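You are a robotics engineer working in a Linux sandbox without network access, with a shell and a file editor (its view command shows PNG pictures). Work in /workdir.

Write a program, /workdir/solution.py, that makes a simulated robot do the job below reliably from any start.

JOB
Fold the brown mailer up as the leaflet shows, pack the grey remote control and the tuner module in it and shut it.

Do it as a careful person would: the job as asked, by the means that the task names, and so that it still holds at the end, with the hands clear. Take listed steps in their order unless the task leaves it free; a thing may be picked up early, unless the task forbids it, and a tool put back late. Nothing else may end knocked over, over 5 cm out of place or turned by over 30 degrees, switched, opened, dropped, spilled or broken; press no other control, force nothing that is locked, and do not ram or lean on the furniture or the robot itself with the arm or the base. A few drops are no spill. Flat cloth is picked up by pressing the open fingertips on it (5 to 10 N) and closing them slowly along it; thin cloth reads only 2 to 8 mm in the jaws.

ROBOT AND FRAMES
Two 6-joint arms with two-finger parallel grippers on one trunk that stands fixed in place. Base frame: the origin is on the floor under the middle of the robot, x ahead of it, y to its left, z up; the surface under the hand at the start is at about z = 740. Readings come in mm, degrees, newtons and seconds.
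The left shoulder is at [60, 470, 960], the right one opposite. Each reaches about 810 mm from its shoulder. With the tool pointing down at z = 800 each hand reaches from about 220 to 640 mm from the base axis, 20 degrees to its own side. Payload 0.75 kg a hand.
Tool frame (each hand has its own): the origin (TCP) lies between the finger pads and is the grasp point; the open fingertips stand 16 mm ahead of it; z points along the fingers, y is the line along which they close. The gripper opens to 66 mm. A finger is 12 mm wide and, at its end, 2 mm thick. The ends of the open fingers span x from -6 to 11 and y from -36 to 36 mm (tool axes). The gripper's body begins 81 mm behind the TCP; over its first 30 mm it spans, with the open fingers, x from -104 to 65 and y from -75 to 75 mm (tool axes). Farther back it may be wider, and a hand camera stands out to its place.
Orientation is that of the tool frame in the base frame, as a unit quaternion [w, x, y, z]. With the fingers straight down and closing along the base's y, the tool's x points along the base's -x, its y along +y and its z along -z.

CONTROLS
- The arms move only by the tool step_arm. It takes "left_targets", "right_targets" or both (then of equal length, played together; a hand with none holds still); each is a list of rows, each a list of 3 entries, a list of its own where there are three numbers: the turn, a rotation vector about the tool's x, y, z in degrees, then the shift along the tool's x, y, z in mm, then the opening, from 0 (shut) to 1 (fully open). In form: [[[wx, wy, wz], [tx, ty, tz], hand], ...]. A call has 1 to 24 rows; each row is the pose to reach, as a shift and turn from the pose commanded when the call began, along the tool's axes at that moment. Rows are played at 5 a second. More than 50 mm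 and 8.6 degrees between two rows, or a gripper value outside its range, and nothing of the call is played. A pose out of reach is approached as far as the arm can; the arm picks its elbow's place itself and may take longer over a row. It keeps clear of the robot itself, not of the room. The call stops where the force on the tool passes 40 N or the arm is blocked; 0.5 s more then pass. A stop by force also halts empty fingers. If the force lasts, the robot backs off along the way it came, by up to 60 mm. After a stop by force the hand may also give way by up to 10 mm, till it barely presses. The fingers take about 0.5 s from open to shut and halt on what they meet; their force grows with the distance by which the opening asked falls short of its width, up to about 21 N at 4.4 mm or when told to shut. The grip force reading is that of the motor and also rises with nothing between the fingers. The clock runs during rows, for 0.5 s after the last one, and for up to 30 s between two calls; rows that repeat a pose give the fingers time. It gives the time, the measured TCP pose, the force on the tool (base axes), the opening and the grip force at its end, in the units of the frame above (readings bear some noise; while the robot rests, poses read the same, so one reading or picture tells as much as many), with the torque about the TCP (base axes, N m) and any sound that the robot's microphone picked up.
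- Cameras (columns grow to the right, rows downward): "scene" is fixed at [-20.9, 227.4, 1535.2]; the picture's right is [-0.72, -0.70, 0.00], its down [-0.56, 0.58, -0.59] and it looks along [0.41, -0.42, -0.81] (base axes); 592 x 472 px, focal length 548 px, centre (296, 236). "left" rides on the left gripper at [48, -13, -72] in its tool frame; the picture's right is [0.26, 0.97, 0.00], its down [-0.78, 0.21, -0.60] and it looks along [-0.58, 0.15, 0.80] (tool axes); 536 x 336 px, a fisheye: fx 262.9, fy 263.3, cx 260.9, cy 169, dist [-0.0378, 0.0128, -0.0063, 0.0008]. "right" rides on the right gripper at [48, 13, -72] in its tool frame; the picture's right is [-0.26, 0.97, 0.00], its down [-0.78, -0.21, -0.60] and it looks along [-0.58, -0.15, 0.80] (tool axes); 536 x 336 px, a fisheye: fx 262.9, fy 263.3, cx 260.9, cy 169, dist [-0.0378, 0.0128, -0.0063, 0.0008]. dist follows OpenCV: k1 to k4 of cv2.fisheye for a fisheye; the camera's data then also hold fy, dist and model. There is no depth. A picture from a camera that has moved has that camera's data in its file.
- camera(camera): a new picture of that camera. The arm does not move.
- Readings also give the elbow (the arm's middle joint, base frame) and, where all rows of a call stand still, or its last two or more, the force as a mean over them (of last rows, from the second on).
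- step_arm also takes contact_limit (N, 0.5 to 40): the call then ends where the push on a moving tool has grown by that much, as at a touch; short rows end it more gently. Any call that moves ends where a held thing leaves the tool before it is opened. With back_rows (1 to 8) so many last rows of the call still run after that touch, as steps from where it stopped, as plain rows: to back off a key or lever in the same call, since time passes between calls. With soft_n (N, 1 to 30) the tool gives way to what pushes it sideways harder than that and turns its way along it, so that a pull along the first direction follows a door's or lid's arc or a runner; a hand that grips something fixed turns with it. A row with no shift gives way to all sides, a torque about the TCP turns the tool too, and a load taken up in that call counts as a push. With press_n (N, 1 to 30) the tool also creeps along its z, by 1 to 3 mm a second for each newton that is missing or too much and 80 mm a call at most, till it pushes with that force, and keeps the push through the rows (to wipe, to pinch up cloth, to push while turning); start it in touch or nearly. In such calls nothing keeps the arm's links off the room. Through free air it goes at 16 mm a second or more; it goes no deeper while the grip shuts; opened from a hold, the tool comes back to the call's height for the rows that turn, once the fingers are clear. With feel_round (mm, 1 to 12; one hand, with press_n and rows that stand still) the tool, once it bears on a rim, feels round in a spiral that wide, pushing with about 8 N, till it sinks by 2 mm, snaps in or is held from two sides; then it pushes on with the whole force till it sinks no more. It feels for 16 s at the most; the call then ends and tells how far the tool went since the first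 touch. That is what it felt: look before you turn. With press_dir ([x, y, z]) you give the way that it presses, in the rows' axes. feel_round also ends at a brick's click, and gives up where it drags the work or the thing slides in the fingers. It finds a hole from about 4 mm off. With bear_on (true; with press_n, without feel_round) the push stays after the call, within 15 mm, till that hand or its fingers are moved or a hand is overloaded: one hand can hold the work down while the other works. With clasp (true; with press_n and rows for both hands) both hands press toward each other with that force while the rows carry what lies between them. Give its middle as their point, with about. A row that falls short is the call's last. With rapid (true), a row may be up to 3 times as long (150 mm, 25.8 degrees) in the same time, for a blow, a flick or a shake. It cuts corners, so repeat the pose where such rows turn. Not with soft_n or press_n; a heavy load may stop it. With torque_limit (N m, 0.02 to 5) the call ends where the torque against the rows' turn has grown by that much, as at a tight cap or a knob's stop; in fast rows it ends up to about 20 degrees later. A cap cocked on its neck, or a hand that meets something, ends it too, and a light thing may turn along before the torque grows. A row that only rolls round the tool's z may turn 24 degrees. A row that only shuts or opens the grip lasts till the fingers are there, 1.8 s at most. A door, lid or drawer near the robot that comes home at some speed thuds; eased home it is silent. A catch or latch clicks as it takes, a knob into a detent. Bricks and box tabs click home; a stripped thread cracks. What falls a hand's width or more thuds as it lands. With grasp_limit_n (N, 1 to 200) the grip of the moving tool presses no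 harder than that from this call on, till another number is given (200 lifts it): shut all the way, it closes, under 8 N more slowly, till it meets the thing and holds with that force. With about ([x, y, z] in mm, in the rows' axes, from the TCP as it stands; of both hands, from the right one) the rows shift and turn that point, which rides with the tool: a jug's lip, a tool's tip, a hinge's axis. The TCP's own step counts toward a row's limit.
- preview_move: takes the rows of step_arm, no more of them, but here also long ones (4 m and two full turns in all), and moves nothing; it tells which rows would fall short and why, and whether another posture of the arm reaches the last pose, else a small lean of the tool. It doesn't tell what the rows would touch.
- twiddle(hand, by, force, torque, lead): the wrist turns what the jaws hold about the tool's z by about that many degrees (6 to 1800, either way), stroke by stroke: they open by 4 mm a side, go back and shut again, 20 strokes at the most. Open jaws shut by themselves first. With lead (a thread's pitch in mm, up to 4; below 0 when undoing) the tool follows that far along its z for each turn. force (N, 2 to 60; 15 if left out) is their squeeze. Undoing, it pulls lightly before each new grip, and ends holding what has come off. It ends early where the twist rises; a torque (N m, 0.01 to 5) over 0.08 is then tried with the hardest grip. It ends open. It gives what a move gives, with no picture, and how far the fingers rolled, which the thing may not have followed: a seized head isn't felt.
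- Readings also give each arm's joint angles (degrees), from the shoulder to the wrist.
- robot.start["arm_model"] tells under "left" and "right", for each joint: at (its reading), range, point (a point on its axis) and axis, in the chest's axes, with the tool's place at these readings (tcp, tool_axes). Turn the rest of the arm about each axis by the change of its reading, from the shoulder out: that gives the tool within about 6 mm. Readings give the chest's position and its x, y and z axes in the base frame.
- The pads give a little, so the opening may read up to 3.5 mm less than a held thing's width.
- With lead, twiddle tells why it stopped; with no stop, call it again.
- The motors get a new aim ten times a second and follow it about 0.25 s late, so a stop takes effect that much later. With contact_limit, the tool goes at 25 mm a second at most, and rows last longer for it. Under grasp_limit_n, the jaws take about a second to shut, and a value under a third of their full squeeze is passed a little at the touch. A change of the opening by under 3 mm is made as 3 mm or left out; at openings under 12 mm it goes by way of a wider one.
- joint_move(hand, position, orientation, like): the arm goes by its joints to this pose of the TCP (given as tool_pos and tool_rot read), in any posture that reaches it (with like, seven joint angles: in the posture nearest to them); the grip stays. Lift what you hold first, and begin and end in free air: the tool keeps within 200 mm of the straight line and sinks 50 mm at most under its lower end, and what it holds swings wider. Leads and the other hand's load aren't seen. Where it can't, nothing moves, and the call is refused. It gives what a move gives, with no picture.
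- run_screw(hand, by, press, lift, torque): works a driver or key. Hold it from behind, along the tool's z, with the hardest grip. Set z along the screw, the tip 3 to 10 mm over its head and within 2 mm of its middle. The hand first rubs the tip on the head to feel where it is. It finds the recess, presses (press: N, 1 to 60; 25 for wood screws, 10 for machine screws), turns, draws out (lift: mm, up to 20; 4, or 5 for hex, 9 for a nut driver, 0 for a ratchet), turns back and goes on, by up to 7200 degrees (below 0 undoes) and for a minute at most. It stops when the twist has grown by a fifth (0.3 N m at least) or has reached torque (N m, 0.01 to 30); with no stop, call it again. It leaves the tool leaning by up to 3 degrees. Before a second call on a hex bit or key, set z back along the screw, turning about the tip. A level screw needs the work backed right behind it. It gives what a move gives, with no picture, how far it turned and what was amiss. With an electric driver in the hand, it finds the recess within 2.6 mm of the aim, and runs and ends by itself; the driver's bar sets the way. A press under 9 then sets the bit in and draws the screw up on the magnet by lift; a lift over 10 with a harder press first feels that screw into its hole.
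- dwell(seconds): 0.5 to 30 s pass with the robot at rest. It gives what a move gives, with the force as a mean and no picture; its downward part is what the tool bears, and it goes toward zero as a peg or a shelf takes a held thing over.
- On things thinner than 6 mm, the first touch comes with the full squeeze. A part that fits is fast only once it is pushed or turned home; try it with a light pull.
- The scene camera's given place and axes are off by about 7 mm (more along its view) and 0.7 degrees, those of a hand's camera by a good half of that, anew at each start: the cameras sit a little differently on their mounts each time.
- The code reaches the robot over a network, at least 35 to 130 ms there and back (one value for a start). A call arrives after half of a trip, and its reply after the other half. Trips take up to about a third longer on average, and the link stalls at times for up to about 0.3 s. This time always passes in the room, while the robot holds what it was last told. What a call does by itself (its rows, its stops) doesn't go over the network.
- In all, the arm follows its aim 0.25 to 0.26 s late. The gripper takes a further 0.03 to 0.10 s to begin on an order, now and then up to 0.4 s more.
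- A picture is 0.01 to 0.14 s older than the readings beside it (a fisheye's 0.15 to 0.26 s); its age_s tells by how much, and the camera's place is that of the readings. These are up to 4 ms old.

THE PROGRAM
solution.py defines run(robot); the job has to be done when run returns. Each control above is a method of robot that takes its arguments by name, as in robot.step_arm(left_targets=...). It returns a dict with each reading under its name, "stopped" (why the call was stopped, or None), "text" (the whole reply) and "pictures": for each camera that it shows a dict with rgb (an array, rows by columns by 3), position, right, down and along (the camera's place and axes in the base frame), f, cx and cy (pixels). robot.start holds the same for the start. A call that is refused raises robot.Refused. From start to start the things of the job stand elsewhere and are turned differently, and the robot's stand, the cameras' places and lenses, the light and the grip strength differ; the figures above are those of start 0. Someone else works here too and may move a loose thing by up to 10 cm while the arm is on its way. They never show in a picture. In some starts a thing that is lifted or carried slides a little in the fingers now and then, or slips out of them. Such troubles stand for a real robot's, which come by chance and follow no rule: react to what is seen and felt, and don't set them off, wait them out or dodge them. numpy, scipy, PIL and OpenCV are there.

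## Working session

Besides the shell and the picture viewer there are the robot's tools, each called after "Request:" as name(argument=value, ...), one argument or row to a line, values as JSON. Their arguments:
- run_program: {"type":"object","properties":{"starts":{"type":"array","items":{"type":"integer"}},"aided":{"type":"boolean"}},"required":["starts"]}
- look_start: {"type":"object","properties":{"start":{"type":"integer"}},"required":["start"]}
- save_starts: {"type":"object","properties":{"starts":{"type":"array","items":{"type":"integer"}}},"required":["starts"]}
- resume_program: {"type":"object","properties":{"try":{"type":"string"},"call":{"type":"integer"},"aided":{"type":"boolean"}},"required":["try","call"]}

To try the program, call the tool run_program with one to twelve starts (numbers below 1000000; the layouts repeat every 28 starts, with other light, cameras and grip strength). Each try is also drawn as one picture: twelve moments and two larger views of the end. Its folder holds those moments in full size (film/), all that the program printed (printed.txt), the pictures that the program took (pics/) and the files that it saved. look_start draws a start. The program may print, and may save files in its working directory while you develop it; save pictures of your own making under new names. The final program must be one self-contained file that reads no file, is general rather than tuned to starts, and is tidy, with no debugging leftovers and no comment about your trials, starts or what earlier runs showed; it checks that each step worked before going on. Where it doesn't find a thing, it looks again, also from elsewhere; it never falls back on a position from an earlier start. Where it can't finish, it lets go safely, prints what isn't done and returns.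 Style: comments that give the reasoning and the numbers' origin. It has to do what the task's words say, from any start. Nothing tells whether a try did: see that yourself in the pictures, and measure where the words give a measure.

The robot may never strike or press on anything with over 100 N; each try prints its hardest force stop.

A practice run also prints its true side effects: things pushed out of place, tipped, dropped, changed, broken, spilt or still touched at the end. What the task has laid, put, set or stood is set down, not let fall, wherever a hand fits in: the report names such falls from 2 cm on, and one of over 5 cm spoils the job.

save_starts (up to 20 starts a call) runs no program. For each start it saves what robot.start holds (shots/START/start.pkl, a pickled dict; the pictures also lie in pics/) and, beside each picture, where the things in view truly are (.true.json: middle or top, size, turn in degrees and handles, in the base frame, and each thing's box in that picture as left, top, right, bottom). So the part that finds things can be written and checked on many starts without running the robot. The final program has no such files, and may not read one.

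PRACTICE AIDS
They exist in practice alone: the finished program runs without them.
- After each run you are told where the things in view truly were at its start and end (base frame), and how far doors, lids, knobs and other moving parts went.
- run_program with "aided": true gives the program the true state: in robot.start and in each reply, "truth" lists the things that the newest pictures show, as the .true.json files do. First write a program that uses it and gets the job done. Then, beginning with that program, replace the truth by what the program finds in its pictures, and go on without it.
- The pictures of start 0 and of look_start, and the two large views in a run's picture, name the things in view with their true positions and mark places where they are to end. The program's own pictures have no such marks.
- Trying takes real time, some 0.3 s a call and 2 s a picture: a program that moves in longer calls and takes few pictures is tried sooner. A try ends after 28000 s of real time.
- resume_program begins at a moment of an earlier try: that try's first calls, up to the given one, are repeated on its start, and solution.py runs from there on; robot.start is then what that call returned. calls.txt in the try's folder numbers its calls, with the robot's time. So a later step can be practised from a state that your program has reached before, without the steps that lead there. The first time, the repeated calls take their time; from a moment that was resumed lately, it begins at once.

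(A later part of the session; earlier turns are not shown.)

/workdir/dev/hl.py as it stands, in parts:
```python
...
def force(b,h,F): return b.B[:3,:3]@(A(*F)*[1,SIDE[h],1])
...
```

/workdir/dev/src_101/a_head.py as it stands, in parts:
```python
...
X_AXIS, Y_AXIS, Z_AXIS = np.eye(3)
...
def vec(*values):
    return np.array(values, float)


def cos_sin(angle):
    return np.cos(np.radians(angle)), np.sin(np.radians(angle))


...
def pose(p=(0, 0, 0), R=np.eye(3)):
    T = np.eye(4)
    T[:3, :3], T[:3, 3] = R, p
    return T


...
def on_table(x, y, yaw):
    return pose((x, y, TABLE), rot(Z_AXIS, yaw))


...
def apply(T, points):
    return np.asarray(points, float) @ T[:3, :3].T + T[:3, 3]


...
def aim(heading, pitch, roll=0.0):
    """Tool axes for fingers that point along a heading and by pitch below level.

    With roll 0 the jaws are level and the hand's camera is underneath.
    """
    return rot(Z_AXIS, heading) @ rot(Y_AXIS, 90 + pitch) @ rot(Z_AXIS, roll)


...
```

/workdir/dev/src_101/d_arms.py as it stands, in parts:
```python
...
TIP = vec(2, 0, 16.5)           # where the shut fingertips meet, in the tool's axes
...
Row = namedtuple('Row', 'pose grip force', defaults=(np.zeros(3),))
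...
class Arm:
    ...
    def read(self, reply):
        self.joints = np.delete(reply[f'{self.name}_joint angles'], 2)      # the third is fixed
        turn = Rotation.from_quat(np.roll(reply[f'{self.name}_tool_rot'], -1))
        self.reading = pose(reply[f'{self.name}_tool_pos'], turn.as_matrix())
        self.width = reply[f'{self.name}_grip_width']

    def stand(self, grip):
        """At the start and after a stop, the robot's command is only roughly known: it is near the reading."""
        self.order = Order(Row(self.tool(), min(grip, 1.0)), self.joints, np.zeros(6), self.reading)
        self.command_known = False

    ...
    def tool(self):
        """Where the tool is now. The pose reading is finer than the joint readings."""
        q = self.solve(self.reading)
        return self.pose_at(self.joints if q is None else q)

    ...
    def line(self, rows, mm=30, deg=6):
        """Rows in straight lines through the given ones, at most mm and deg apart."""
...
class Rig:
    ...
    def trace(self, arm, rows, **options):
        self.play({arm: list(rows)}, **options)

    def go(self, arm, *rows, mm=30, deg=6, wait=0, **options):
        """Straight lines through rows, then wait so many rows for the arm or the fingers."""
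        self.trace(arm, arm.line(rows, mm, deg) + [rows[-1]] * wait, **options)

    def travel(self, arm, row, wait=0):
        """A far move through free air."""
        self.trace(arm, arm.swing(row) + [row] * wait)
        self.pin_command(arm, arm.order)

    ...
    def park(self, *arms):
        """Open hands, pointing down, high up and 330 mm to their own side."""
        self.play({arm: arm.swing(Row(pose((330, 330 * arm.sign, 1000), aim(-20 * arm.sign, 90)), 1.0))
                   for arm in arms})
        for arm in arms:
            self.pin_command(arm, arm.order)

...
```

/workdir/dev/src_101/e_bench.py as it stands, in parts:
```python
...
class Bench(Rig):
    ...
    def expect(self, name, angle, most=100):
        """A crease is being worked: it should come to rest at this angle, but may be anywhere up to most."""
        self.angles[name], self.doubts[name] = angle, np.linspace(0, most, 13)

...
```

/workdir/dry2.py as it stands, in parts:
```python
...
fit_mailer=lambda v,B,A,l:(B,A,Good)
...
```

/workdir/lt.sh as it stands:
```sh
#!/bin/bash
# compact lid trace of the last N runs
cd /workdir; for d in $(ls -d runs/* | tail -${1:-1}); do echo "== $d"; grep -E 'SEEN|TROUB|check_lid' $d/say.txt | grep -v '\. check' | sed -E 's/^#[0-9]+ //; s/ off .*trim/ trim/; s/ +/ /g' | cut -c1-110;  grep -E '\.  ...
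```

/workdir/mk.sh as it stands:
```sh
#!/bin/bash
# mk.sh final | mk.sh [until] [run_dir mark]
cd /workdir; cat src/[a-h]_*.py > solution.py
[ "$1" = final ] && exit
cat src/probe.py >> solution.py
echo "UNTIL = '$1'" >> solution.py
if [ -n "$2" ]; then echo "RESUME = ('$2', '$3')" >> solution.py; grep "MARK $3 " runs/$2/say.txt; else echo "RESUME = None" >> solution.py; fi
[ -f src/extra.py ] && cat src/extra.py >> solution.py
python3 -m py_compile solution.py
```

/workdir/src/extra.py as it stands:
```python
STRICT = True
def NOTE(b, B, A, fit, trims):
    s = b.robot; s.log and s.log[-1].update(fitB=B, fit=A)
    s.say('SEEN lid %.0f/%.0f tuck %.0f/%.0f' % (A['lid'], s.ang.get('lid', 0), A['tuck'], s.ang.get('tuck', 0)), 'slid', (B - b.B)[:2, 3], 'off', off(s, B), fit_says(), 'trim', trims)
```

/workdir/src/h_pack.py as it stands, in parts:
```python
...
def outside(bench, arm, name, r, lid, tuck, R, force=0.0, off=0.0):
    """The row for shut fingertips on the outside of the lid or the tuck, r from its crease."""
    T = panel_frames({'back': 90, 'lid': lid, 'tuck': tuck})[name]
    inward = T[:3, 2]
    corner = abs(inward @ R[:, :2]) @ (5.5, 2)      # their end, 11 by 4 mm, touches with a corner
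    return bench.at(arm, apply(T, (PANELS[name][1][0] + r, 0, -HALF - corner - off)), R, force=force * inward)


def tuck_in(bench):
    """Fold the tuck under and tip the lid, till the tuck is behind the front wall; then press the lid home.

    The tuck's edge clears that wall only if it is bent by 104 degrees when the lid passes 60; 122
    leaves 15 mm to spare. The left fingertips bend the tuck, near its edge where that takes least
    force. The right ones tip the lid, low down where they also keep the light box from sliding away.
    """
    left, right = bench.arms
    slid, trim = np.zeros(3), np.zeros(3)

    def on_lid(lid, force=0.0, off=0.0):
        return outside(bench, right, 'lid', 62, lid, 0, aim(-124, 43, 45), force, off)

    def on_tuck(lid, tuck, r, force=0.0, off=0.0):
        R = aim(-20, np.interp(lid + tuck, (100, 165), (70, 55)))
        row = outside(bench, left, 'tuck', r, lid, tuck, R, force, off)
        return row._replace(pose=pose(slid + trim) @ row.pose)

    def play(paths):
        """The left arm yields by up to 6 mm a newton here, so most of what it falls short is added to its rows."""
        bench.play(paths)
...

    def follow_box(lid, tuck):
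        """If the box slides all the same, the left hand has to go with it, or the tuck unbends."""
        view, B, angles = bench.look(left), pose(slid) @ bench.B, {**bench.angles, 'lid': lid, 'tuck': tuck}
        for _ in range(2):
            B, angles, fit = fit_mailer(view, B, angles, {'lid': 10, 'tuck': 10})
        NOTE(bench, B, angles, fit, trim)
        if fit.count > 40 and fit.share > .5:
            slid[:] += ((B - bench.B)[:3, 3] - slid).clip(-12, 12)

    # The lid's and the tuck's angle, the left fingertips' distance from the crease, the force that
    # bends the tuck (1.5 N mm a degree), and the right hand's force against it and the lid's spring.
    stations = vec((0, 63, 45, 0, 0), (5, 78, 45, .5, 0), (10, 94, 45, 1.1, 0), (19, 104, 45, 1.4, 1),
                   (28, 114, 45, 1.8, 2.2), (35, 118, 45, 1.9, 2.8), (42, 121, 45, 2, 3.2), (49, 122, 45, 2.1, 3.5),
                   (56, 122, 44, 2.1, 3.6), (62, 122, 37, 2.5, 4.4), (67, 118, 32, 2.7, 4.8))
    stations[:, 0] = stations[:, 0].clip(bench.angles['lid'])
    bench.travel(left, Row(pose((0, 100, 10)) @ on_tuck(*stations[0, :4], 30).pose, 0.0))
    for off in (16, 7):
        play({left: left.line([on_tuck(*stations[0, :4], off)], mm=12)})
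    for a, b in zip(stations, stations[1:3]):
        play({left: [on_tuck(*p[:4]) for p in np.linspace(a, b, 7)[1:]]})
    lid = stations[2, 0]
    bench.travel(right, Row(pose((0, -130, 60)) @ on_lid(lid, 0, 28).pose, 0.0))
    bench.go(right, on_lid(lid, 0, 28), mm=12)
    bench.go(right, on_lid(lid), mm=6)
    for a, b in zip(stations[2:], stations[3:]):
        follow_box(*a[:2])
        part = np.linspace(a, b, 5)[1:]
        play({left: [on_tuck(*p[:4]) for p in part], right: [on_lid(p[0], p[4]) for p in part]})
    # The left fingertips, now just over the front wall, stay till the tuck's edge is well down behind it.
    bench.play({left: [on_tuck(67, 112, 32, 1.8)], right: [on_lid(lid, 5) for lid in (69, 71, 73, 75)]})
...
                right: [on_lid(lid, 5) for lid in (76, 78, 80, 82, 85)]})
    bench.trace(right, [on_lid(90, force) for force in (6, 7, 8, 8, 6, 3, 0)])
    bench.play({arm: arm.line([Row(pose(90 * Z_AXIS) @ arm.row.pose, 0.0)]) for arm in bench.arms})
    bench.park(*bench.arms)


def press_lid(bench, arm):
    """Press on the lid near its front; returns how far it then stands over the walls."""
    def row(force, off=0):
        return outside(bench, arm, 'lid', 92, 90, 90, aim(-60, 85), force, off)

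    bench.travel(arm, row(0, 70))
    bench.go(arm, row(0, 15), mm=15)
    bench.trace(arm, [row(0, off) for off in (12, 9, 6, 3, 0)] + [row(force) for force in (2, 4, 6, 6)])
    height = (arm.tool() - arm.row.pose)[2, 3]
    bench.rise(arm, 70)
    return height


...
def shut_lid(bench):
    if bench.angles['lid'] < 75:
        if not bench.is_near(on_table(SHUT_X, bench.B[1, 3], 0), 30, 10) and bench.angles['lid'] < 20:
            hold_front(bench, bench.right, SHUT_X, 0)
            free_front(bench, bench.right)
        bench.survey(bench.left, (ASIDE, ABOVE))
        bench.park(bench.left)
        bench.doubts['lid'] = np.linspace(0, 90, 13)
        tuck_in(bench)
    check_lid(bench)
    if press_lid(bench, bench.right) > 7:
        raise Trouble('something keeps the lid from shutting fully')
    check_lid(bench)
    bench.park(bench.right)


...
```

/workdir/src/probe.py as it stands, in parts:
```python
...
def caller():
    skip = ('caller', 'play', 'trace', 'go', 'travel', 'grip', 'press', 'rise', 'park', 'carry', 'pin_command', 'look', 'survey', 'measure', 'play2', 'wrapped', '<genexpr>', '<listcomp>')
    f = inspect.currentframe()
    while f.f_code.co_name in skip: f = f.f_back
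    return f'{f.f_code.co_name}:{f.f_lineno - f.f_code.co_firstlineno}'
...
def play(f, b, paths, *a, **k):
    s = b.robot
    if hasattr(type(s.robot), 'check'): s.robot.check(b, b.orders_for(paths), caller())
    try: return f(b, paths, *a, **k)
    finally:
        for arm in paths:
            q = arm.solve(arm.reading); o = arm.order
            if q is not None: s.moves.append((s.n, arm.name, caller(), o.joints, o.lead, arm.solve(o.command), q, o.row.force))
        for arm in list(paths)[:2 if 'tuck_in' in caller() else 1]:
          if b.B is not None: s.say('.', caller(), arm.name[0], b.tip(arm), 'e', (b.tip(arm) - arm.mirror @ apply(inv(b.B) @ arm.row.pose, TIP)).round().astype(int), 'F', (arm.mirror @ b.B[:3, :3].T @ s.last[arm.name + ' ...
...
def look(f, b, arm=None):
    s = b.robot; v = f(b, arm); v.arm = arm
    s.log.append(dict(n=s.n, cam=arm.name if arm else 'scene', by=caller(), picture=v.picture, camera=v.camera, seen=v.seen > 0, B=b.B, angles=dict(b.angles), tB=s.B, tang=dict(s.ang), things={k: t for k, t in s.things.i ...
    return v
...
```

```bash
cd /workdir && python3 - <<'E'
p='src/h_pack.py'; s=open(p).read()
a=s.index('def tuck_in'); b=s.index('def press_lid')
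s=s[:a]+'''def tuck_in(bench):
    """Fold the tuck under and tip the lid, till the tuck is behind the front wall; then press the lid home.

    The tuck's edge clears that wall only if it is bent by 104 degrees when the lid passes 60; 120
    leaves 15 mm to spare. The left fingertips bend the tuck, near its edge where that takes least
    force. The right ones tip the lid, at the height where both pushes on the light box about cancel.
    """
    left, right = bench.arms
    slid, trim = np.zeros(3), np.zeros(3)

    def on_tuck(lid, tuck, r, force=0.0, off=0.0):
        R = aim(-20, np.interp(lid + tuck, (100, 165), (70, 55)))
        row = outside(bench, left, 'tuck', r, lid, tuck, R, force, off)
        return row._replace(pose=pose(slid + trim) @ row.pose)

    def on_lid(lid, r, force=0.0, off=0.0):
        return outside(bench, right, 'lid', r, lid, 0, aim(-121, 43, 45), force, off)

    def step(start, end, arms):
        paths = {left: [], right: []}
        for lid, tuck, on_left, on_right in np.linspace(start, end, 6)[1:]:
            bend = 1.55 * max(tuck - 62, 0) / on_left       # the tuck's spring, in N mm a degree
            backward = -bend * cos_sin(lid + tuck)[0]
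            paths[left].append(on_tuck(lid, tuck, on_left, bend))
            # The right hand takes that push, beyond the table's friction, and as much again for the lid's spring.
            paths[right].append(on_lid(lid, on_right, 2 * max(backward - .3, 0)))
        bench.play({arm: paths[arm] for arm in arms})
        # The left arm yields by up to 6 mm a newton here, so most of what it falls short is added to its rows.
        trim[:] += .6 * (apply(left.row.pose, TIP) - trim - apply(left.tool(), TIP))

    def follow_box(lid, tuck):
        """If the box slides all the same, the left hand has to go with it, or the tuck unbends."""
        view, B, angles = bench.look(left), pose(slid) @ bench.B, {**bench.angles, 'lid': lid, 'tuck': tuck}
        for _ in range(2):
            B, angles, fit = fit_mailer(view, B, angles, {'lid': 10, 'tuck': 10})
        NOTE(bench, B, angles, fit, trim)
        if fit.count > 40 and fit.share > .5:
            slid[:] += ((B - bench.B)[:3, 3] - slid).clip(-12, 12)

    # The lid's and the tuck's angle, and how far from their creases the left and the right hand touch them.
    stations = vec((0, 63, 45, 62), (5, 78, 45, 62), (10, 94, 45, 62), (19, 104, 45, 62), (28, 113, 45, 62),
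                   (35, 117, 45, 62), (42, 120, 45, 62), (49, 120, 45, 62), (56, 120, 44, 62), (62, 120, 37, 62),
                   (67, 117, 32, 62))
    alone = 2           # steps of the left hand before the lid leans enough for the right to get at it
    if bench.angles['lid'] > 25:
        # After a miss the lid rests half shut, and must not sink further till the tuck is bent.
        alone, stations[:, 3] = 0, np.interp(stations[:, 0], (28, 49), (16, 62))
    stations[:, 0] = stations[:, 0].clip(bench.angles['lid'])
    bench.travel(left, Row(pose((0, 100, 10)) @ on_tuck(*stations[0, :3], 0, 30).pose, 0.0))
    for off in (16, 7):
        bench.go(left, on_tuck(*stations[0, :3], 0, off), mm=12)
    for start, end in zip(stations[:alone], stations[1:]):
        step(start, end, [left])
    lid, r = stations[alone, [0, 3]]
    bench.travel(right, Row(pose((0, -130, 60)) @ on_lid(lid, r, 0, 22).pose, 0.0))
    bench.go(right, on_lid(lid, r, 0, 22), mm=12)
    bench.go(right, on_lid(lid, r), mm=6)
    for start, end in zip(stations[alone:], stations[alone + 1:]):
        follow_box(*start[:2])
        step(start, end, bench.arms)
    # The left fingertips, now just over the front wall, stay till the tuck's edge is well down behind it.
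    bench.play({left: [on_tuck(67, 111, 32, 1.8)], right: [on_lid(lid, 62, 5) for lid in (69, 71, 73, 75)]})
    bench.play({left: [on_tuck(67, 100, 32, 0, off) for off in (0, 8, 16, 25, 35)],
                right: [on_lid(lid, 62, 5) for lid in (76, 78, 80, 82, 85)]})
    bench.trace(right, [on_lid(90, 62, force) for force in (6, 7, 8, 8, 6, 3, 0)])
    bench.play({arm: arm.line([Row(pose(90 * Z_AXIS) @ arm.row.pose, 0.0)]) for arm in bench.arms})
    bench.park(*bench.arms)


'''+s[b:]
s=s.replace("bench.B[1, 3], 0), 30, 10) and","bench.B[1, 3], 0), 14, 5) and")
open(p,'w').write(s)
E
sed -i "s/'tuck_in' in caller() else 1/any(f.function == 'tuck_in' for f in inspect.stack(0)) else 1/; s/'pin_command', 'look'/'step', 'pin_command', 'look'/" src/probe.py
./mk.sh && python3 dry2.py shut_lid 372 0 4 | cut -c1-200; LID=50 python3 dry2.py shut_lid 345 -37 -4 | cut -c1-200
sed -i 's/^STRICT = True/STRICT = False/' src/extra.py
cat >> src/extra.py <<'E'
_shut = shut_lid
def shut_lid(b):
    if not hasattr(b, 'once'): b.once = 1; b.B = on_table(345, -37, -4); b.angles.update(lid=48., tuck=56.); b.expect('lid', 48, 90); [a.stand(1.0) for a in b.arms]; b.park(*b.arms)
    _shut(b)
STEPS = STEPS[:-1] + ((shut_lid, 'x'),)
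E
./mk.sh "" 104_start48 crease_left; tail -3 runs/105_start48/calls.txt | cut -c1-100
```

```text
ok
33 calls 68.4 s
ok
33 calls 67.8 s
#499 MARK crease_left t 1064.2 real 64 
533 1118.4 s step_arm
534 1121.9 s step_arm
535 1122.0 s camera
```

Request:
resume_program(
  try="105_start48",
  call=533,
  aided=true,
)

```text
start 48: the program ran to its end; ended at 1193 s after 48 calls; force stops 0; side effects: none; picture: runs/107_start48/film.png
truly, at the start (base frame, mm): brown mailer middle [378.0, -158.0, 741.0], turned -57.0 degrees; grey remote control middle [566.0, -400.0, 749.0], turned 11.0 degrees; brown mailer inside top [381.0, -156.0, 743.0], turned -57.0 degrees; tuner module middle [533.0, 161.0, 748.0], turned 36.0 degrees; brown mailer left back ear middle [387.0, -15.0, 741.0], turned to 0.0 degrees (shut 90.0, open 0.0); brown mailer left wall top middle [292.0, -26.0, 741.0], turned to 0.0 degrees (shut 90.0, open 0.0); brown mailer left outer wall middle [310.0, -54.0, 741.0], turned to -0.0 degrees (shut 90.0, open 0.0); brown mailer left inner wall middle [274.0, 2.0, 741.0], turned to 0.0 degrees (shut 90.0, open 0.0); brown mailer left lid wing middle [466.0, 24.0, 741.0], turned to 0.0 degrees (shut 90.0, open 0.0); brown mailer back wall middle [451.0, -111.0, 741.0], turned to -0.0 degrees (shut 90.0, open 0.0); brown mailer left front ear middle [243.0, -109.0, 741.0], turned to -0.0 degrees (shut 90.0, open 0.0); brown mailer lid middle [522.0, -64.0, 741.0], turned to -0.0 degrees (shut 90.0, open 0.0); brown mailer right inner wall middle [482.0, -318.0, 741.0], turned to 0.0 degrees (shut 90.0, open 0.0); brown mailer right wall top middle [464.0, -290.0, 741.0], turned to 0.0 degrees (shut 90.0, open 0.0); brown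 mailer front wall middle [305.0, -205.0, 741.0], turned to 0.0 degrees (shut 90.0, open 0.0); brown mailer right front ear middle [369.0, -301.0, 741.0], turned to -0.0 degrees (shut 90.0, open 0.0)
truly, at the end (base frame, mm): brown mailer middle [331.0, -41.0, 741.0], turned -97.0 degrees; grey remote control middle [363.0, -38.0, 752.0], turned -6.0 degrees; brown mailer inside top [334.0, -41.0, 743.0], turned -97.0 degrees; tuner module middle [304.0, -34.0, 751.0], turned -7.0 degrees; air blower middle [450.0, 327.0, 796.0], turned -90.0 degrees; brown mailer right wall top middle [320.0, -130.0, 802.0], turned to 91.1 degrees (shut 90.0, open 0.0); swab tube middle [525.0, 327.0, 785.0], turned -90.0 degrees; brown mailer right outer wall middle [319.0, -134.0, 772.0], turned to 89.6 degrees (shut 90.0, open 0.0); brown mailer right lid wing middle [321.0, -122.0, 778.0], turned to 91.6 degrees (shut 90.0, open 0.0); brown mailer right inner wall middle [320.0, -127.0, 772.0], turned to 88.3 degrees (shut 90.0, open 0.0); brown mailer left wall top middle [341.0, 49.0, 802.0], turned to 91.4 degrees (shut 90.0, open 0.0); screen cleaner middle [600.0, 327.0, 792.0], turned -90.0 degrees; caddy middle [480.0, 483.0, 754.0], turned -90.0 degrees; brown mailer lid middle [331.0, -41.0, 800.0], turned to 91.1 degrees (shut 90.0, open 0.0); brown mailer left outer wall middle [342.0, 52.0, 772.0], turned to 89.6 degrees (shut 90.0, open 0.0); brown mailer left inner wall middle [341.0, 45.0, 772.0], turned to 87.9 degrees (shut 90.0, open 0.0)
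truly, parts that move: brown mailer left back ear turns from 90 (shut) to 0 (open) degrees: 0 at the start, 0 to 0 on the way, 0 at the end; brown mailer left wall top turns from 90 (shut) to 0 (open) degrees: 0 at the start, 0 to 91.6 on the way, 91.4 at the end; brown mailer left outer wall turns from 90 (shut) to 0 (open) degrees: -0 at the start, -0 to 89.6 on the way, 89.6 at the end; brown mailer left inner wall turns from 90 (shut) to 0 (open) degrees: 0 at the start, 0 to 87.9 on the way, 87.9 at the end; brown mailer left lid wing turns from 90 (shut) to 0 (open) degrees: 0 at the start, 0 to 93.5 on the way, 93.3 at the end; brown mailer back wall turns from 90 (shut) to 0 (open) degrees: -0 at the start, -0 to 91.3 on the way, 91 at the end; brown mailer left front ear turns from 90 (shut) to 0 (open) degrees: -0 at the start, -0 to -0 on the way, -0 at the end; brown mailer lid turns from 90 (shut) to 0 (open) degrees: -0 at the start, -0.5 to 91.4 on the way, 91.1 at the end
ok
```

```bash
cd /workdir && ./lt.sh
```

```text
== runs/107_start48
SEEN lid 48/48 tuck 58/56 slid [1.1 0.4] trim [0. 0. 0.]
SEEN lid 49/49 tuck 77/75 slid [1.3 0.3] trim [ 0.4 0.5 -0.5]
SEEN lid 52/52 tuck 92/89 slid [2.5 0.4] trim [ 1.3 0.8 -0.4]
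SEEN lid 52/52 tuck 105/102 slid [2.3 0.2] trim [ 2.2 1.4 -0.4]
SEEN lid 46/56 tuck 112/116 slid [2.2 0.5] trim [ 2.6 2.1 -1.2]
SEEN lid 48/49 tuck 125/128 slid [-2. -2.1] trim [ 1.3 2.1 -1.4]
SEEN lid 44/46 tuck 125/138 slid [-10.9 -0.5] trim [-1.1 0.2 -0.7]
SEEN lid 46/48 tuck 125/132 slid [-14.8 0.3] trim [-3.8 -1.2 0.6]
SEEN lid 55/56 tuck 125/125 slid [-14.4 0.3] trim [-5.9 -1. -1.2]
SEEN lid 61/62 tuck 124/125 slid [-14.8 0.5] trim [-7.4 -1.3 -2. ]
SURVEY check_lid:4 r True n252 s0.96 e0.20 B [331. -38. -7.] off [-0.9 0.7 -0.2] lid=88/90 lfear=83/90 rbear=8
SURVEY check_lid:4 r True n298 s1.00 e0.18 B [330. -40. -7.] off [-1.2 0.4 0.1] lid=86/91 lfear=83/90 rbear=83
 l [-61.5 0.2 73.6] e [9 2 2] lid=68 tuck=122
 r [-4.8 2.7 85.1] e [-5 3 -5] 
 l [-72. -2.5 73.2] e [3 0 2] lid=82 tuck=96 B[332 -39 -7]
 r [-7.1 4.1 74.2] e [-5 4 -8] 
 l [-115.3 -2.5 77.5] e [-1 0 -4] lid=91 tuck=88
 r [-8.9 4.6 66.6] e [-4 5 -6] 
 r [-7.8 -0.4 67.9] e [-2 0 0] 
```

```bash
cd /workdir && sed -i '/^_shut = /,$d' src/extra.py && ./mk.sh && rm -rf dev/src_107 && cp -r src dev/src_107
```

```text
(no output)
```

Request:
run_program(
  starts=[58,60,33,34,35,37],
  aided=true,
)

```text
start 58: the program ran to its end; ended at 986 s after 453 calls; force stops 0; side effects: none; picture: runs/108_start58/film.png
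truly, at the start (base frame, mm): brown mailer middle [333.0, 73.0, 741.0], turned -105.0 degrees; grey remote control middle [523.0, -306.0, 749.0], turned 141.0 degrees; brown mailer inside top [337.0, 72.0, 743.0], turned -105.0 degrees; tuner module middle [510.0, 319.0, 748.0], turned 180.0 degrees; brown mailer left outer wall middle [366.0, 193.0, 741.0], turned to -0.0 degrees (shut 90.0, open 0.0); brown mailer left wall top middle [375.0, 226.0, 741.0], turned to 0.0 degrees (shut 90.0, open 0.0); brown mailer left inner wall middle [383.0, 258.0, 741.0], turned to 0.0 degrees (shut 90.0, open 0.0); brown mailer left front ear middle [281.0, 207.0, 741.0], turned to -0.0 degrees (shut 90.0, open 0.0); brown mailer left back ear middle [446.0, 162.0, 741.0], turned to 0.0 degrees (shut 90.0, open 0.0); brown mailer front wall middle [250.0, 96.0, 741.0], turned to 0.0 degrees (shut 90.0, open 0.0); brown mailer right wall top middle [292.0, -79.0, 741.0], turned to 0.0 degrees (shut 90.0, open 0.0); brown mailer right outer wall middle [301.0, -46.0, 741.0], turned to -0.0 degrees (shut 90.0, open 0.0); brown mailer right inner wall middle [283.0, -111.0, 741.0], turned to 0.0 degrees (shut 90.0, open 0.0); brown mailer back wall middle [417.0, 51.0, 741.0], turned to -0.0 degrees (shut 90.0, open 0.0); brown mailer right front ear middle [220.0, -15.0, 741.0], turned to -0.0 degrees (shut 90.0, open 0.0); brown mailer left lid wing middle [528.0, 129.0, 741.0], turned to 0.0 degrees (shut 90.0, open 0.0)
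truly, at the end (base frame, mm): brown mailer middle [353.0, -9.0, 741.0], turned -92.0 degrees; grey remote control middle [385.0, -2.0, 752.0], turned 178.0 degrees; brown mailer inside top [357.0, -10.0, 743.0], turned -92.0 degrees; tuner module middle [335.0, -4.0, 751.0], turned -3.0 degrees; brown mailer right wall top middle [350.0, -100.0, 802.0], turned to 90.9 degrees (shut 90.0, open 0.0); brown mailer left wall top middle [356.0, 81.0, 802.0], turned to 94.1 degrees (shut 90.0, open 0.0); brown mailer right outer wall middle [350.0, -103.0, 772.0], turned to 89.5 degrees (shut 90.0, open 0.0); brown mailer right inner wall middle [350.0, -96.0, 772.0], turned to 88.4 degrees (shut 90.0, open 0.0); brown mailer right lid wing middle [351.0, -90.0, 778.0], turned to 93.2 degrees (shut 90.0, open 0.0); brown mailer left outer wall middle [356.0, 84.0, 772.0], turned to 89.6 degrees (shut 90.0, open 0.0); brown mailer left inner wall middle [355.0, 77.0, 772.0], turned to 85.2 degrees (shut 90.0, open 0.0); brown mailer left lid wing middle [356.0, 72.0, 778.0], turned to 91.4 degrees (shut 90.0, open 0.0); screen cleaner middle [550.0, 527.0, 792.0], turned -90.0 degrees; brown mailer lid middle [353.0, -9.0, 800.0], turned to 91.4 degrees (shut 90.0, open 0.0); brown mailer front wall middle [296.0, -8.0, 772.0], turned to 89.3 degrees (shut 90.0, open 0.0); brown mailer tuck flap middle [299.0, -8.0, 771.0], turned to 88.2 degrees (shut 90.0, open 0.0)
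truly, parts that move: brown mailer left outer wall turns from 90 (shut) to 0 (open) degrees: -0 at the start, -0 to 90.4 on the way, 89.6 at the end; brown mailer left wall top turns from 90 (shut) to 0 (open) degrees: 0 at the start, 0 to 94.7 on the way, 94.1 at the end; brown mailer left inner wall turns from 90 (shut) to 0 (open) degrees: 0 at the start, -0.1 to 110.6 on the way, 85.2 at the end; brown mailer left front ear turns from 90 (shut) to 0 (open) degrees: -0 at the start, -0 to 158.7 on the way, 89.5 at the end; brown mailer left back ear turns from 90 (shut) to 0 (open) degrees: 0 at the start, 0 to 158.8 on the way, 89.5 at the end; brown mailer front wall turns from 90 (shut) to 0 (open) degrees: 0 at the start, 0 to 92.2 on the way, 89.3 at the end; brown mailer right wall top turns from 90 (shut) to 0 (open) degrees: 0 at the start, 0 to 93.3 on the way, 90.9 at the end; brown mailer right outer wall turns from 90 (shut) to 0 (open) degrees: -0 at the start, -0.1 to 90.4 on the way, 89.5 at the end
ok

start 60: the program ran to its end; ended at 1063 s after 489 calls; force stops 0; side effects: none; picture: runs/108_start60/film.png
truly, at the start (base frame, mm): brown mailer middle [367.0, 22.0, 741.0], turned -96.0 degrees; grey remote control middle [560.0, -171.0, 749.0], turned -102.0 degrees; brown mailer inside top [371.0, 22.0, 743.0], turned -96.0 degrees; tuner module middle [483.0, 320.0, 748.0], turned 82.0 degrees; brown mailer left inner wall middle [389.0, 212.0, 741.0], turned to 0.0 degrees (shut 90.0, open 0.0); brown mailer left wall top middle [385.0, 179.0, 741.0], turned to 0.0 degrees (shut 90.0, open 0.0); brown mailer left outer wall middle [381.0, 146.0, 741.0], turned to -0.0 degrees (shut 90.0, open 0.0); brown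 mailer left back ear middle [465.0, 127.0, 741.0], turned to 0.0 degrees (shut 90.0, open 0.0); lens brush middle [375.0, 477.0, 789.0], turned -90.0 degrees; air blower middle [450.0, 477.0, 796.0], turned -90.0 degrees; swab tube middle [525.0, 477.0, 785.0], turned -90.0 degrees; brown mailer right front ear middle [269.0, -82.0, 741.0], turned to -0.0 degrees (shut 90.0, open 0.0); brown mailer left front ear middle [295.0, 146.0, 741.0], turned to -0.0 degrees (shut 90.0, open 0.0); brown mailer right outer wall middle [353.0, -101.0, 741.0], turned to -0.0 degrees (shut 90.0, open 0.0); brown mailer left lid wing middle [551.0, 107.0, 741.0], turned to 0.0 degrees (shut 90.0, open 0.0); brown mailer right wall top middle [350.0, -134.0, 741.0], turned to 0.0 degrees (shut 90.0, open 0.0)
truly, at the end (base frame, mm): brown mailer middle [362.0, 2.0, 741.0], turned -91.0 degrees; grey remote control middle [393.0, 7.0, 752.0], turned 1.0 degrees; tuner module middle [333.0, 7.0, 751.0], turned -2.0 degrees; lens brush middle [375.0, 477.0, 789.0], turned -90.0 degrees; air blower middle [450.0, 477.0, 796.0], turned -90.0 degrees; brown mailer right wall top middle [361.0, -89.0, 803.0], turned to 84.2 degrees (shut 90.0, open 0.0); brown mailer left wall top middle [363.0, 92.0, 802.0], turned to 93.9 degrees (shut 90.0, open 0.0); swab tube middle [525.0, 477.0, 785.0], turned -90.0 degrees; brown mailer right outer wall middle [361.0, -92.0, 772.0], turned to 89.6 degrees (shut 90.0, open 0.0); brown mailer right inner wall middle [361.0, -85.0, 773.0], turned to 95.0 degrees (shut 90.0, open 0.0); brown mailer right lid wing middle [361.0, -80.0, 778.0], turned to 92.0 degrees (shut 90.0, open 0.0); brown mailer left outer wall middle [363.0, 95.0, 772.0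], turned to 89.6 degrees (shut 90.0, open 0.0); brown mailer left inner wall middle [363.0, 88.0, 772.0], turned to 85.4 degrees (shut 90.0, open 0.0); brown mailer left lid wing middle [363.0, 83.0, 778.0], turned to 92.2 degrees (shut 90.0, open 0.0); screen cleaner middle [600.0, 477.0, 792.0], turned -90.0 degrees; brown mailer lid middle [362.0, 2.0, 800.0], turned to 91.2 degrees (shut 90.0, open 0.0)
truly, parts that move: brown mailer left inner wall turns from 90 (shut) to 0 (open) degrees: 0 at the start, 0 to 107.7 on the way, 85.4 at the end; brown mailer left wall top turns from 90 (shut) to 0 (open) degrees: 0 at the start, 0 to 94.4 on the way, 93.9 at the end; brown mailer left outer wall turns from 90 (shut) to 0 (open) degrees: -0 at the start, -0.1 to 90.4 on the way, 89.6 at the end; brown mailer left back ear turns from 90 (shut) to 0 (open) degrees: 0 at the start, 0 to 155.5 on the way, 89.5 at the end; brown mailer right front ear turns from 90 (shut) to 0 (open) degrees: -0 at the start, -0 to 157.5 on the way, 89.5 at the end; brown mailer left front ear turns from 90 (shut) to 0 (open) degrees: -0 at the start, -0.1 to 159.6 on the way, 89.5 at the end; brown mailer right outer wall turns from 90 (shut) to 0 (open) degrees: -0 at the start, -0.1 to 90.1 on the way, 89.6 at the end; brown mailer left lid wing turns from 90 (shut) to 0 (open) degrees: 0 at the start, 0 to 172 on the way, 92.2 at the end
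ok

start 33: the program ran to its end; ended at 1070 s after 484 calls; force stops 0; side effects: none; picture: runs/108_start33/film.png
truly, at the start (base frame, mm): brown mailer middle [357.0, -5.0, 741.0], turned -59.0 degrees; grey remote control middle [460.0, -317.0, 749.0], turned 11.0 degrees; brown mailer inside top [361.0, -3.0, 743.0], turned -59.0 degrees; tuner module middle [500.0, 271.0, 748.0], turned 139.0 degrees; brown mailer right front ear middle [344.0, -148.0, 741.0], turned to -0.0 degrees (shut 90.0, open 0.0); brown mailer left back ear middle [370.0, 138.0, 741.0], turned to 0.0 degrees (shut 90.0, open 0.0); brown mailer right wall top middle [439.0, -140.0, 741.0], turned to 0.0 degrees (shut 90.0, open 0.0); brown mailer left outer wall middle [293.0, 101.0, 741.0], turned to -0.0 degrees (shut 90.0, open 0.0); brown mailer right inner wall middle [457.0, -168.0, 741.0], turned to 0.0 degrees (shut 90.0, open 0.0); brown mailer left wall top middle [275.0, 130.0, 741.0], turned to 0.0 degrees (shut 90.0, open 0.0); brown mailer right outer wall middle [422.0, -111.0, 741.0], turned to -0.0 degrees (shut 90.0, open 0.0); brown mailer left inner wall middle [258.0, 158.0, 741.0], turned to 0.0 degrees (shut 90.0, open 0.0); brown mailer left lid wing middle [450.0, 174.0, 741.0], turned to 0.0 degrees (shut 90.0, open 0.0); brown mailer left front ear middle [224.0, 48.0, 741.0], turned to -0.0 degrees (shut 90.0, open 0.0); brown mailer back wall middle [432.0, 40.0, 741.0], turned to -0.0 degrees (shut 90.0, open 0.0); brown mailer front wall middle [283.0, -50.0, 741.0], turned to 0.0 degrees (shut 90.0, open 0.0)
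truly, at the end (base frame, mm): brown mailer middle [362.0, 3.0, 741.0], turned -90.0 degrees; grey remote control middle [392.0, 8.0, 752.0], turned -1.0 degrees; brown mailer inside top [366.0, 3.0, 743.0], turned -90.0 degrees; tuner module middle [333.0, -12.0, 751.0], turned 180.0 degrees; lens brush middle [325.0, 427.0, 789.0], turned -90.0 degrees; air blower middle [400.0, 427.0, 796.0], turned -90.0 degrees; swab tube middle [475.0, 427.0, 785.0], turned -90.0 degrees; brown mailer right wall top middle [362.0, -88.0, 803.0], turned to 88.9 degrees (shut 90.0, open 0.0); brown mailer left wall top middle [363.0, 93.0, 803.0], turned to 90.2 degrees (shut 90.0, open 0.0); screen cleaner middle [550.0, 427.0, 792.0], turned -90.0 degrees; brown mailer right outer wall middle [362.0, -91.0, 772.0], turned to 89.5 degrees (shut 90.0, open 0.0); brown mailer right inner wall middle [362.0, -84.0, 773.0], turned to 90.5 degrees (shut 90.0, open 0.0); brown mailer right lid wing middle [363.0, -78.0, 778.0], turned to 92.6 degrees (shut 90.0, open 0.0); brown mailer left outer wall middle [363.0, 96.0, 772.0], turned to 89.5 degrees (shut 90.0, open 0.0); brown mailer left inner wall middle [363.0, 89.0, 772.0], turned to 89.1 degrees (shut 90.0, open 0.0); brown mailer left lid wing middle [364.0, 84.0, 778.0], turned to 91.8 degrees (shut 90.0, open 0.0)
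truly, parts that move: brown mailer right front ear turns from 90 (shut) to 0 (open) degrees: -0 at the start, -0 to 163.3 on the way, 89.5 at the end; brown mailer left back ear turns from 90 (shut) to 0 (open) degrees: 0 at the start, 0 to 157.9 on the way, 89.5 at the end; brown mailer right wall top turns from 90 (shut) to 0 (open) degrees: 0 at the start, 0 to 91.6 on the way, 88.9 at the end; brown mailer left outer wall turns from 90 (shut) to 0 (open) degrees: -0 at the start, -0 to 90.4 on the way, 89.5 at the end; brown mailer right inner wall turns from 90 (shut) to 0 (open) degrees: 0 at the start, -0.1 to 109.7 on the way, 90.5 at the end; brown mailer left wall top turns from 90 (shut) to 0 (open) degrees: 0 at the start, 0 to 94.7 on the way, 90.2 at the end; brown mailer right outer wall turns from 90 (shut) to 0 (open) degrees: -0 at the start, -0.1 to 90.4 on the way, 89.5 at the end; brown mailer left inner wall turns from 90 (shut) to 0 (open) degrees: 0 at the start, -0.1 to 110.4 on the way, 89.1 at the end
ok

start 34: the program ran to its end; ended at 1080 s after 504 calls; force stops 0; side effects: none; picture: runs/108_start34/film.png
truly, at the start (base frame, mm): brown mailer middle [336.0, -3.0, 741.0], turned -71.0 degrees; grey remote control middle [463.0, -222.0, 749.0], turned -77.0 degrees; brown mailer inside top [340.0, -2.0, 743.0], turned -71.0 degrees; tuner module middle [454.0, 307.0, 748.0], turned -47.0 degrees; brown mailer left back ear middle [379.0, 134.0, 741.0], turned to 0.0 degrees (shut 90.0, open 0.0); brown mailer left inner wall middle [273.0, 178.0, 741.0], turned to 0.0 degrees (shut 90.0, open 0.0); brown mailer left wall top middle [284.0, 146.0, 741.0], turned to 0.0 degrees (shut 90.0, open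 0.0); brown mailer left lid wing middle [465.0, 153.0, 741.0], turned to 0.0 degrees (shut 90.0, open 0.0); brown mailer left outer wall middle [295.0, 114.0, 741.0], turned to -0.0 degrees (shut 90.0, open 0.0); brown mailer back wall middle [419.0, 26.0, 741.0], turned to -0.0 degrees (shut 90.0, open 0.0); brown mailer right outer wall middle [377.0, -120.0, 741.0], turned to -0.0 degrees (shut 90.0, open 0.0); brown mailer lid middle [499.0, 54.0, 741.0], turned to -0.0 degrees (shut 90.0, open 0.0); brown mailer left front ear middle [218.0, 77.0, 741.0], turned to -0.0 degrees (shut 90.0, open 0.0); brown mailer right front ear middle [294.0, -140.0, 741.0], turned to -0.0 degrees (shut 90.0, open 0.0); brown mailer right wall top middle [389.0, -152.0, 741.0], turned to 0.0 degrees (shut 90.0, open 0.0); brown mailer right inner wall middle [400.0, -183.0, 741.0], turned to 0.0 degrees (shut 90.0, open 0.0)
truly, at the end (base frame, mm): brown mailer middle [361.0, -5.0, 741.0], turned -90.0 degrees; grey remote control middle [392.0, 2.0, 752.0], turned 180.0 degrees; brown mailer inside top [365.0, -5.0, 743.0], turned -90.0 degrees; tuner module middle [333.0, -1.0, 751.0], turned 0.0 degrees; lens brush middle [325.0, 477.0, 789.0], turned -90.0 degrees; air blower middle [400.0, 477.0, 796.0], turned -90.0 degrees; swab tube middle [475.0, 477.0, 785.0], turned -90.0 degrees; brown mailer right wall top middle [360.0, -95.0, 803.0], turned to 88.0 degrees (shut 90.0, open 0.0); brown mailer left wall top middle [361.0, 86.0, 802.0], turned to 90.9 degrees (shut 90.0, open 0.0); brown mailer right outer wall middle [360.0, -98.0, 772.0], turned to 89.5 degrees (shut 90.0, open 0.0); brown mailer right inner wall middle [360.0, -91.0, 773.0], turned to 91.3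 degrees (shut 90.0, open 0.0); brown mailer right lid wing middle [361.0, -86.0, 778.0], turned to 91.8 degrees (shut 90.0, open 0.0); brown mailer left outer wall middle [361.0, 89.0, 772.0], turned to 89.5 degrees (shut 90.0, open 0.0); screen cleaner middle [550.0, 477.0, 792.0], turned -90.0 degrees; brown mailer left inner wall middle [361.0, 82.0, 772.0], turned to 88.4 degrees (shut 90.0, open 0.0); brown mailer left lid wing middle [361.0, 77.0, 778.0], turned to 91.9 degrees (shut 90.0, open 0.0)
truly, parts that move: brown mailer left back ear turns from 90 (shut) to 0 (open) degrees: 0 at the start, 0 to 157.2 on the way, 89.5 at the end; brown mailer left inner wall turns from 90 (shut) to 0 (open) degrees: 0 at the start, -0.1 to 109.9 on the way, 88.4 at the end; brown mailer left wall top turns from 90 (shut) to 0 (open) degrees: 0 at the start, -0.5 to 91.3 on the way, 90.9 at the end; brown mailer left lid wing turns from 90 (shut) to 0 (open) degrees: 0 at the start, 0 to 172 on the way, 91.9 at the end; brown mailer left outer wall turns from 90 (shut) to 0 (open) degrees: -0 at the start, -0.1 to 90.4 on the way, 89.5 at the end; brown mailer back wall turns from 90 (shut) to 0 (open) degrees: -0 at the start, -0 to 91.3 on the way, 91 at the end; brown mailer right outer wall turns from 90 (shut) to 0 (open) degrees: -0 at the start, -0 to 90.3 on the way, 89.5 at the end; brown mailer lid turns from 90 (shut) to 0 (open) degrees: -0 at the start, -4 to 91.5 on the way, 91.4 at the end
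ok

start 35: the program ran to its end; ended at 1117 s after 510 calls; force stops 0; side effects: none; picture: runs/108_start35/film.png
truly, at the start (base frame, mm): brown mailer middle [319.0, 57.0, 741.0], turned -76.0 degrees; grey remote control middle [361.0, -206.0, 749.0], turned -60.0 degrees; brown mailer inside top [323.0, 58.0, 743.0], turned -76.0 degrees; tuner module middle [379.0, 362.0, 748.0], turned 26.0 degrees; brown mailer left lid wing middle [462.0, 200.0, 741.0], turned to 0.0 degrees (shut 90.0, open 0.0); brown mailer left back ear middle [375.0, 189.0, 741.0], turned to 0.0 degrees (shut 90.0, open 0.0); swab tube middle [475.0, 527.0, 785.0], turned -90.0 degrees; air blower middle [400.0, 527.0, 796.0], turned -90.0 degrees; brown mailer right front ear middle [264.0, -75.0, 741.0], turned to -0.0 degrees (shut 90.0, open 0.0); screen cleaner middle [550.0, 527.0, 792.0], turned -90.0 degrees; brown mailer right outer wall middle [349.0, -63.0, 741.0], turned to -0.0 degrees (shut 90.0, open 0.0); brown mailer left inner wall middle [273.0, 243.0, 741.0], turned to 0.0 degrees (shut 90.0, open 0.0); brown mailer right wall top middle [358.0, -96.0, 741.0], turned to 0.0 degrees (shut 90.0, open 0.0); brown mailer left wall top middle [281.0, 210.0, 741.0], turned to 0.0 degrees (shut 90.0, open 0.0); lens brush middle [325.0, 527.0, 789.0], turned -90.0 degrees; brown mailer right inner wall middle [366.0, -128.0, 741.0], turned to 0.0 degrees (shut 90.0, open 0.0)
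truly, at the end (base frame, mm): brown mailer middle [362.0, -12.0, 741.0], turned -91.0 degrees; grey remote control middle [394.0, -6.0, 752.0], turned -180.0 degrees; brown mailer inside top [366.0, -12.0, 743.0], turned -91.0 degrees; tuner module middle [333.0, -19.0, 751.0], turned -180.0 degrees; lens brush middle [325.0, 527.0, 789.0], turned -90.0 degrees; air blower middle [400.0, 527.0, 796.0], turned -90.0 degrees; brown mailer right wall top middle [361.0, -102.0, 803.0], turned to 87.8 degrees (shut 90.0, open 0.0); brown mailer left wall top middle [364.0, 78.0, 802.0], turned to 92.1 degrees (shut 90.0, open 0.0); brown mailer right outer wall middle [361.0, -105.0, 772.0], turned to 89.5 degrees (shut 90.0, open 0.0); brown mailer right inner wall middle [361.0, -98.0, 773.0], turned to 91.5 degrees (shut 90.0, open 0.0); brown mailer right lid wing middle [362.0, -93.0, 778.0], turned to 91.2 degrees (shut 90.0, open 0.0); brown mailer left outer wall middle [364.0, 82.0, 772.0], turned to 89.6 degrees (shut 90.0, open 0.0); brown mailer left inner wall middle [364.0, 75.0, 772.0], turned to 87.3 degrees (shut 90.0, open 0.0); brown mailer left lid wing middle [364.0, 70.0, 778.0], turned to 91.5 degrees (shut 90.0, open 0.0); screen cleaner middle [550.0, 527.0, 792.0], turned -90.0 degrees; brown mailer lid middle [363.0, -12.0, 800.0], turned to 91.2 degrees (shut 90.0, open 0.0)
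truly, parts that move: brown mailer left lid wing turns from 90 (shut) to 0 (open) degrees: 0 at the start, 0 to 172 on the way, 91.5 at the end; brown mailer left back ear turns from 90 (shut) to 0 (open) degrees: 0 at the start, 0 to 156.5 on the way, 89.5 at the end; brown mailer right front ear turns from 90 (shut) to 0 (open) degrees: -0 at the start, -0 to 158.2 on the way, 89.5 at the end; brown mailer right outer wall turns from 90 (shut) to 0 (open) degrees: -0 at the start, -0.1 to 90.3 on the way, 89.5 at the end; brown mailer left inner wall turns from 90 (shut) to 0 (open) degrees: 0 at the start, 0 to 110 on the way, 87.3 at the end; brown mailer right wall top turns from 90 (shut) to 0 (open) degrees: 0 at the start, -0.1 to 89.8 on the way, 87.8 at the end; brown mailer left wall top turns from 90 (shut) to 0 (open) degrees: 0 at the start, -0.6 to 92.5 on the way, 92.1 at the end; brown mailer right inner wall turns from 90 (shut) to 0 (open) degrees: 0 at the start, -0.1 to 107 on the way, 91.5 at the end
ok

start 37: the program ran to its end; ended at 1017 s after 477 calls; force stops 0; side effects: none; picture: runs/108_start37/film.png
truly, at the start (base frame, mm): brown mailer middle [333.0, 26.0, 741.0], turned -90.0 degrees; grey remote control middle [506.0, -238.0, 749.0], turned 109.0 degrees; brown mailer inside top [337.0, 26.0, 743.0], turned -90.0 degrees; tuner module middle [360.0, 407.0, 748.0], turned 8.0 degrees; brown mailer left wall top middle [332.0, 184.0, 741.0], turned to 0.0 degrees (shut 90.0, open 0.0); brown mailer left inner wall middle [332.0, 217.0, 741.0], turned to 0.0 degrees (shut 90.0, open 0.0); brown mailer left outer wall middle [332.0, 150.0, 741.0], turned to -0.0 degrees (shut 90.0, open 0.0);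 brown mailer left back ear middle [418.0, 141.0, 741.0], turned to 0.0 degrees (shut 90.0, open 0.0); brown mailer right outer wall middle [333.0, -98.0, 741.0], turned to -0.0 degrees (shut 90.0, open 0.0); brown mailer right wall top middle [334.0, -132.0, 741.0], turned to 0.0 degrees (shut 90.0, open 0.0); brown mailer left front ear middle [246.0, 140.0, 741.0], turned to -0.0 degrees (shut 90.0, open 0.0); brown mailer right inner wall middle [334.0, -165.0, 741.0], turned to 0.0 degrees (shut 90.0, open 0.0); brown mailer left lid wing middle [505.0, 131.0, 741.0], turned to 0.0 degrees (shut 90.0, open 0.0); brown mailer right back ear middle [419.0, -88.0, 741.0], turned to 0.0 degrees (shut 90.0, open 0.0); brown mailer right front ear middle [248.0, -89.0, 741.0], turned to -0.0 degrees (shut 90.0, open 0.0); brown mailer back wall middle [420.0, 27.0, 741.0], turned to -0.0 degrees (shut 90.0, open 0.0)
truly, at the end (base frame, mm): brown mailer middle [361.0, -6.0, 741.0], turned -91.0 degrees; grey remote control middle [393.0, 0.0, 752.0], turned -2.0 degrees; tuner module middle [331.0, -8.0, 751.0], turned 179.0 degrees; lens brush middle [325.0, 527.0, 789.0], turned -90.0 degrees; air blower middle [400.0, 527.0, 796.0], turned -90.0 degrees; brown mailer right wall top middle [359.0, -96.0, 803.0], turned to 89.3 degrees (shut 90.0, open 0.0); brown mailer left wall top middle [364.0, 84.0, 802.0], turned to 93.9 degrees (shut 90.0, open 0.0); brown mailer right outer wall middle [359.0, -100.0, 772.0], turned to 89.5 degrees (shut 90.0, open 0.0); swab tube middle [475.0, 527.0, 785.0], turned -90.0 degrees; brown mailer right inner wall middle [359.0, -93.0, 773.0], turned to 90.0 degrees (shut 90.0, open 0.0); brown mailer right lid wing middle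 [360.0, -87.0, 778.0], turned to 93.4 degrees (shut 90.0, open 0.0); brown mailer left outer wall middle [364.0, 87.0, 772.0], turned to 89.6 degrees (shut 90.0, open 0.0); brown mailer left inner wall middle [364.0, 80.0, 772.0], turned to 85.4 degrees (shut 90.0, open 0.0); brown mailer left lid wing middle [364.0, 75.0, 778.0], turned to 91.4 degrees (shut 90.0, open 0.0); screen cleaner middle [550.0, 527.0, 792.0], turned -90.0 degrees; brown mailer lid middle [362.0, -6.0, 800.0], turned to 91.4 degrees (shut 90.0, open 0.0)
truly, parts that move: brown mailer left wall top turns from 90 (shut) to 0 (open) degrees: 0 at the start, 0 to 94.4 on the way, 93.9 at the end; brown mailer left inner wall turns from 90 (shut) to 0 (open) degrees: 0 at the start, 0 to 110.1 on the way, 85.4 at the end; brown mailer left outer wall turns from 90 (shut) to 0 (open) degrees: -0 at the start, -0.1 to 90.4 on the way, 89.6 at the end; brown mailer left back ear turns from 90 (shut) to 0 (open) degrees: 0 at the start, 0 to 157.6 on the way, 89.5 at the end; brown mailer right outer wall turns from 90 (shut) to 0 (open) degrees: -0 at the start, -0.1 to 90.4 on the way, 89.5 at the end; brown mailer right wall top turns from 90 (shut) to 0 (open) degrees: 0 at the start, 0 to 92 on the way, 89.3 at the end; brown mailer left front ear turns from 90 (shut) to 0 (open) degrees: -0 at the start, -0 to 161.6 on the way, 89.5 at the end; brown mailer right inner wall turns from 90 (shut) to 0 (open) degrees: 0 at the start, 0 to 109.2 on the way, 90 at the end
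ok
```

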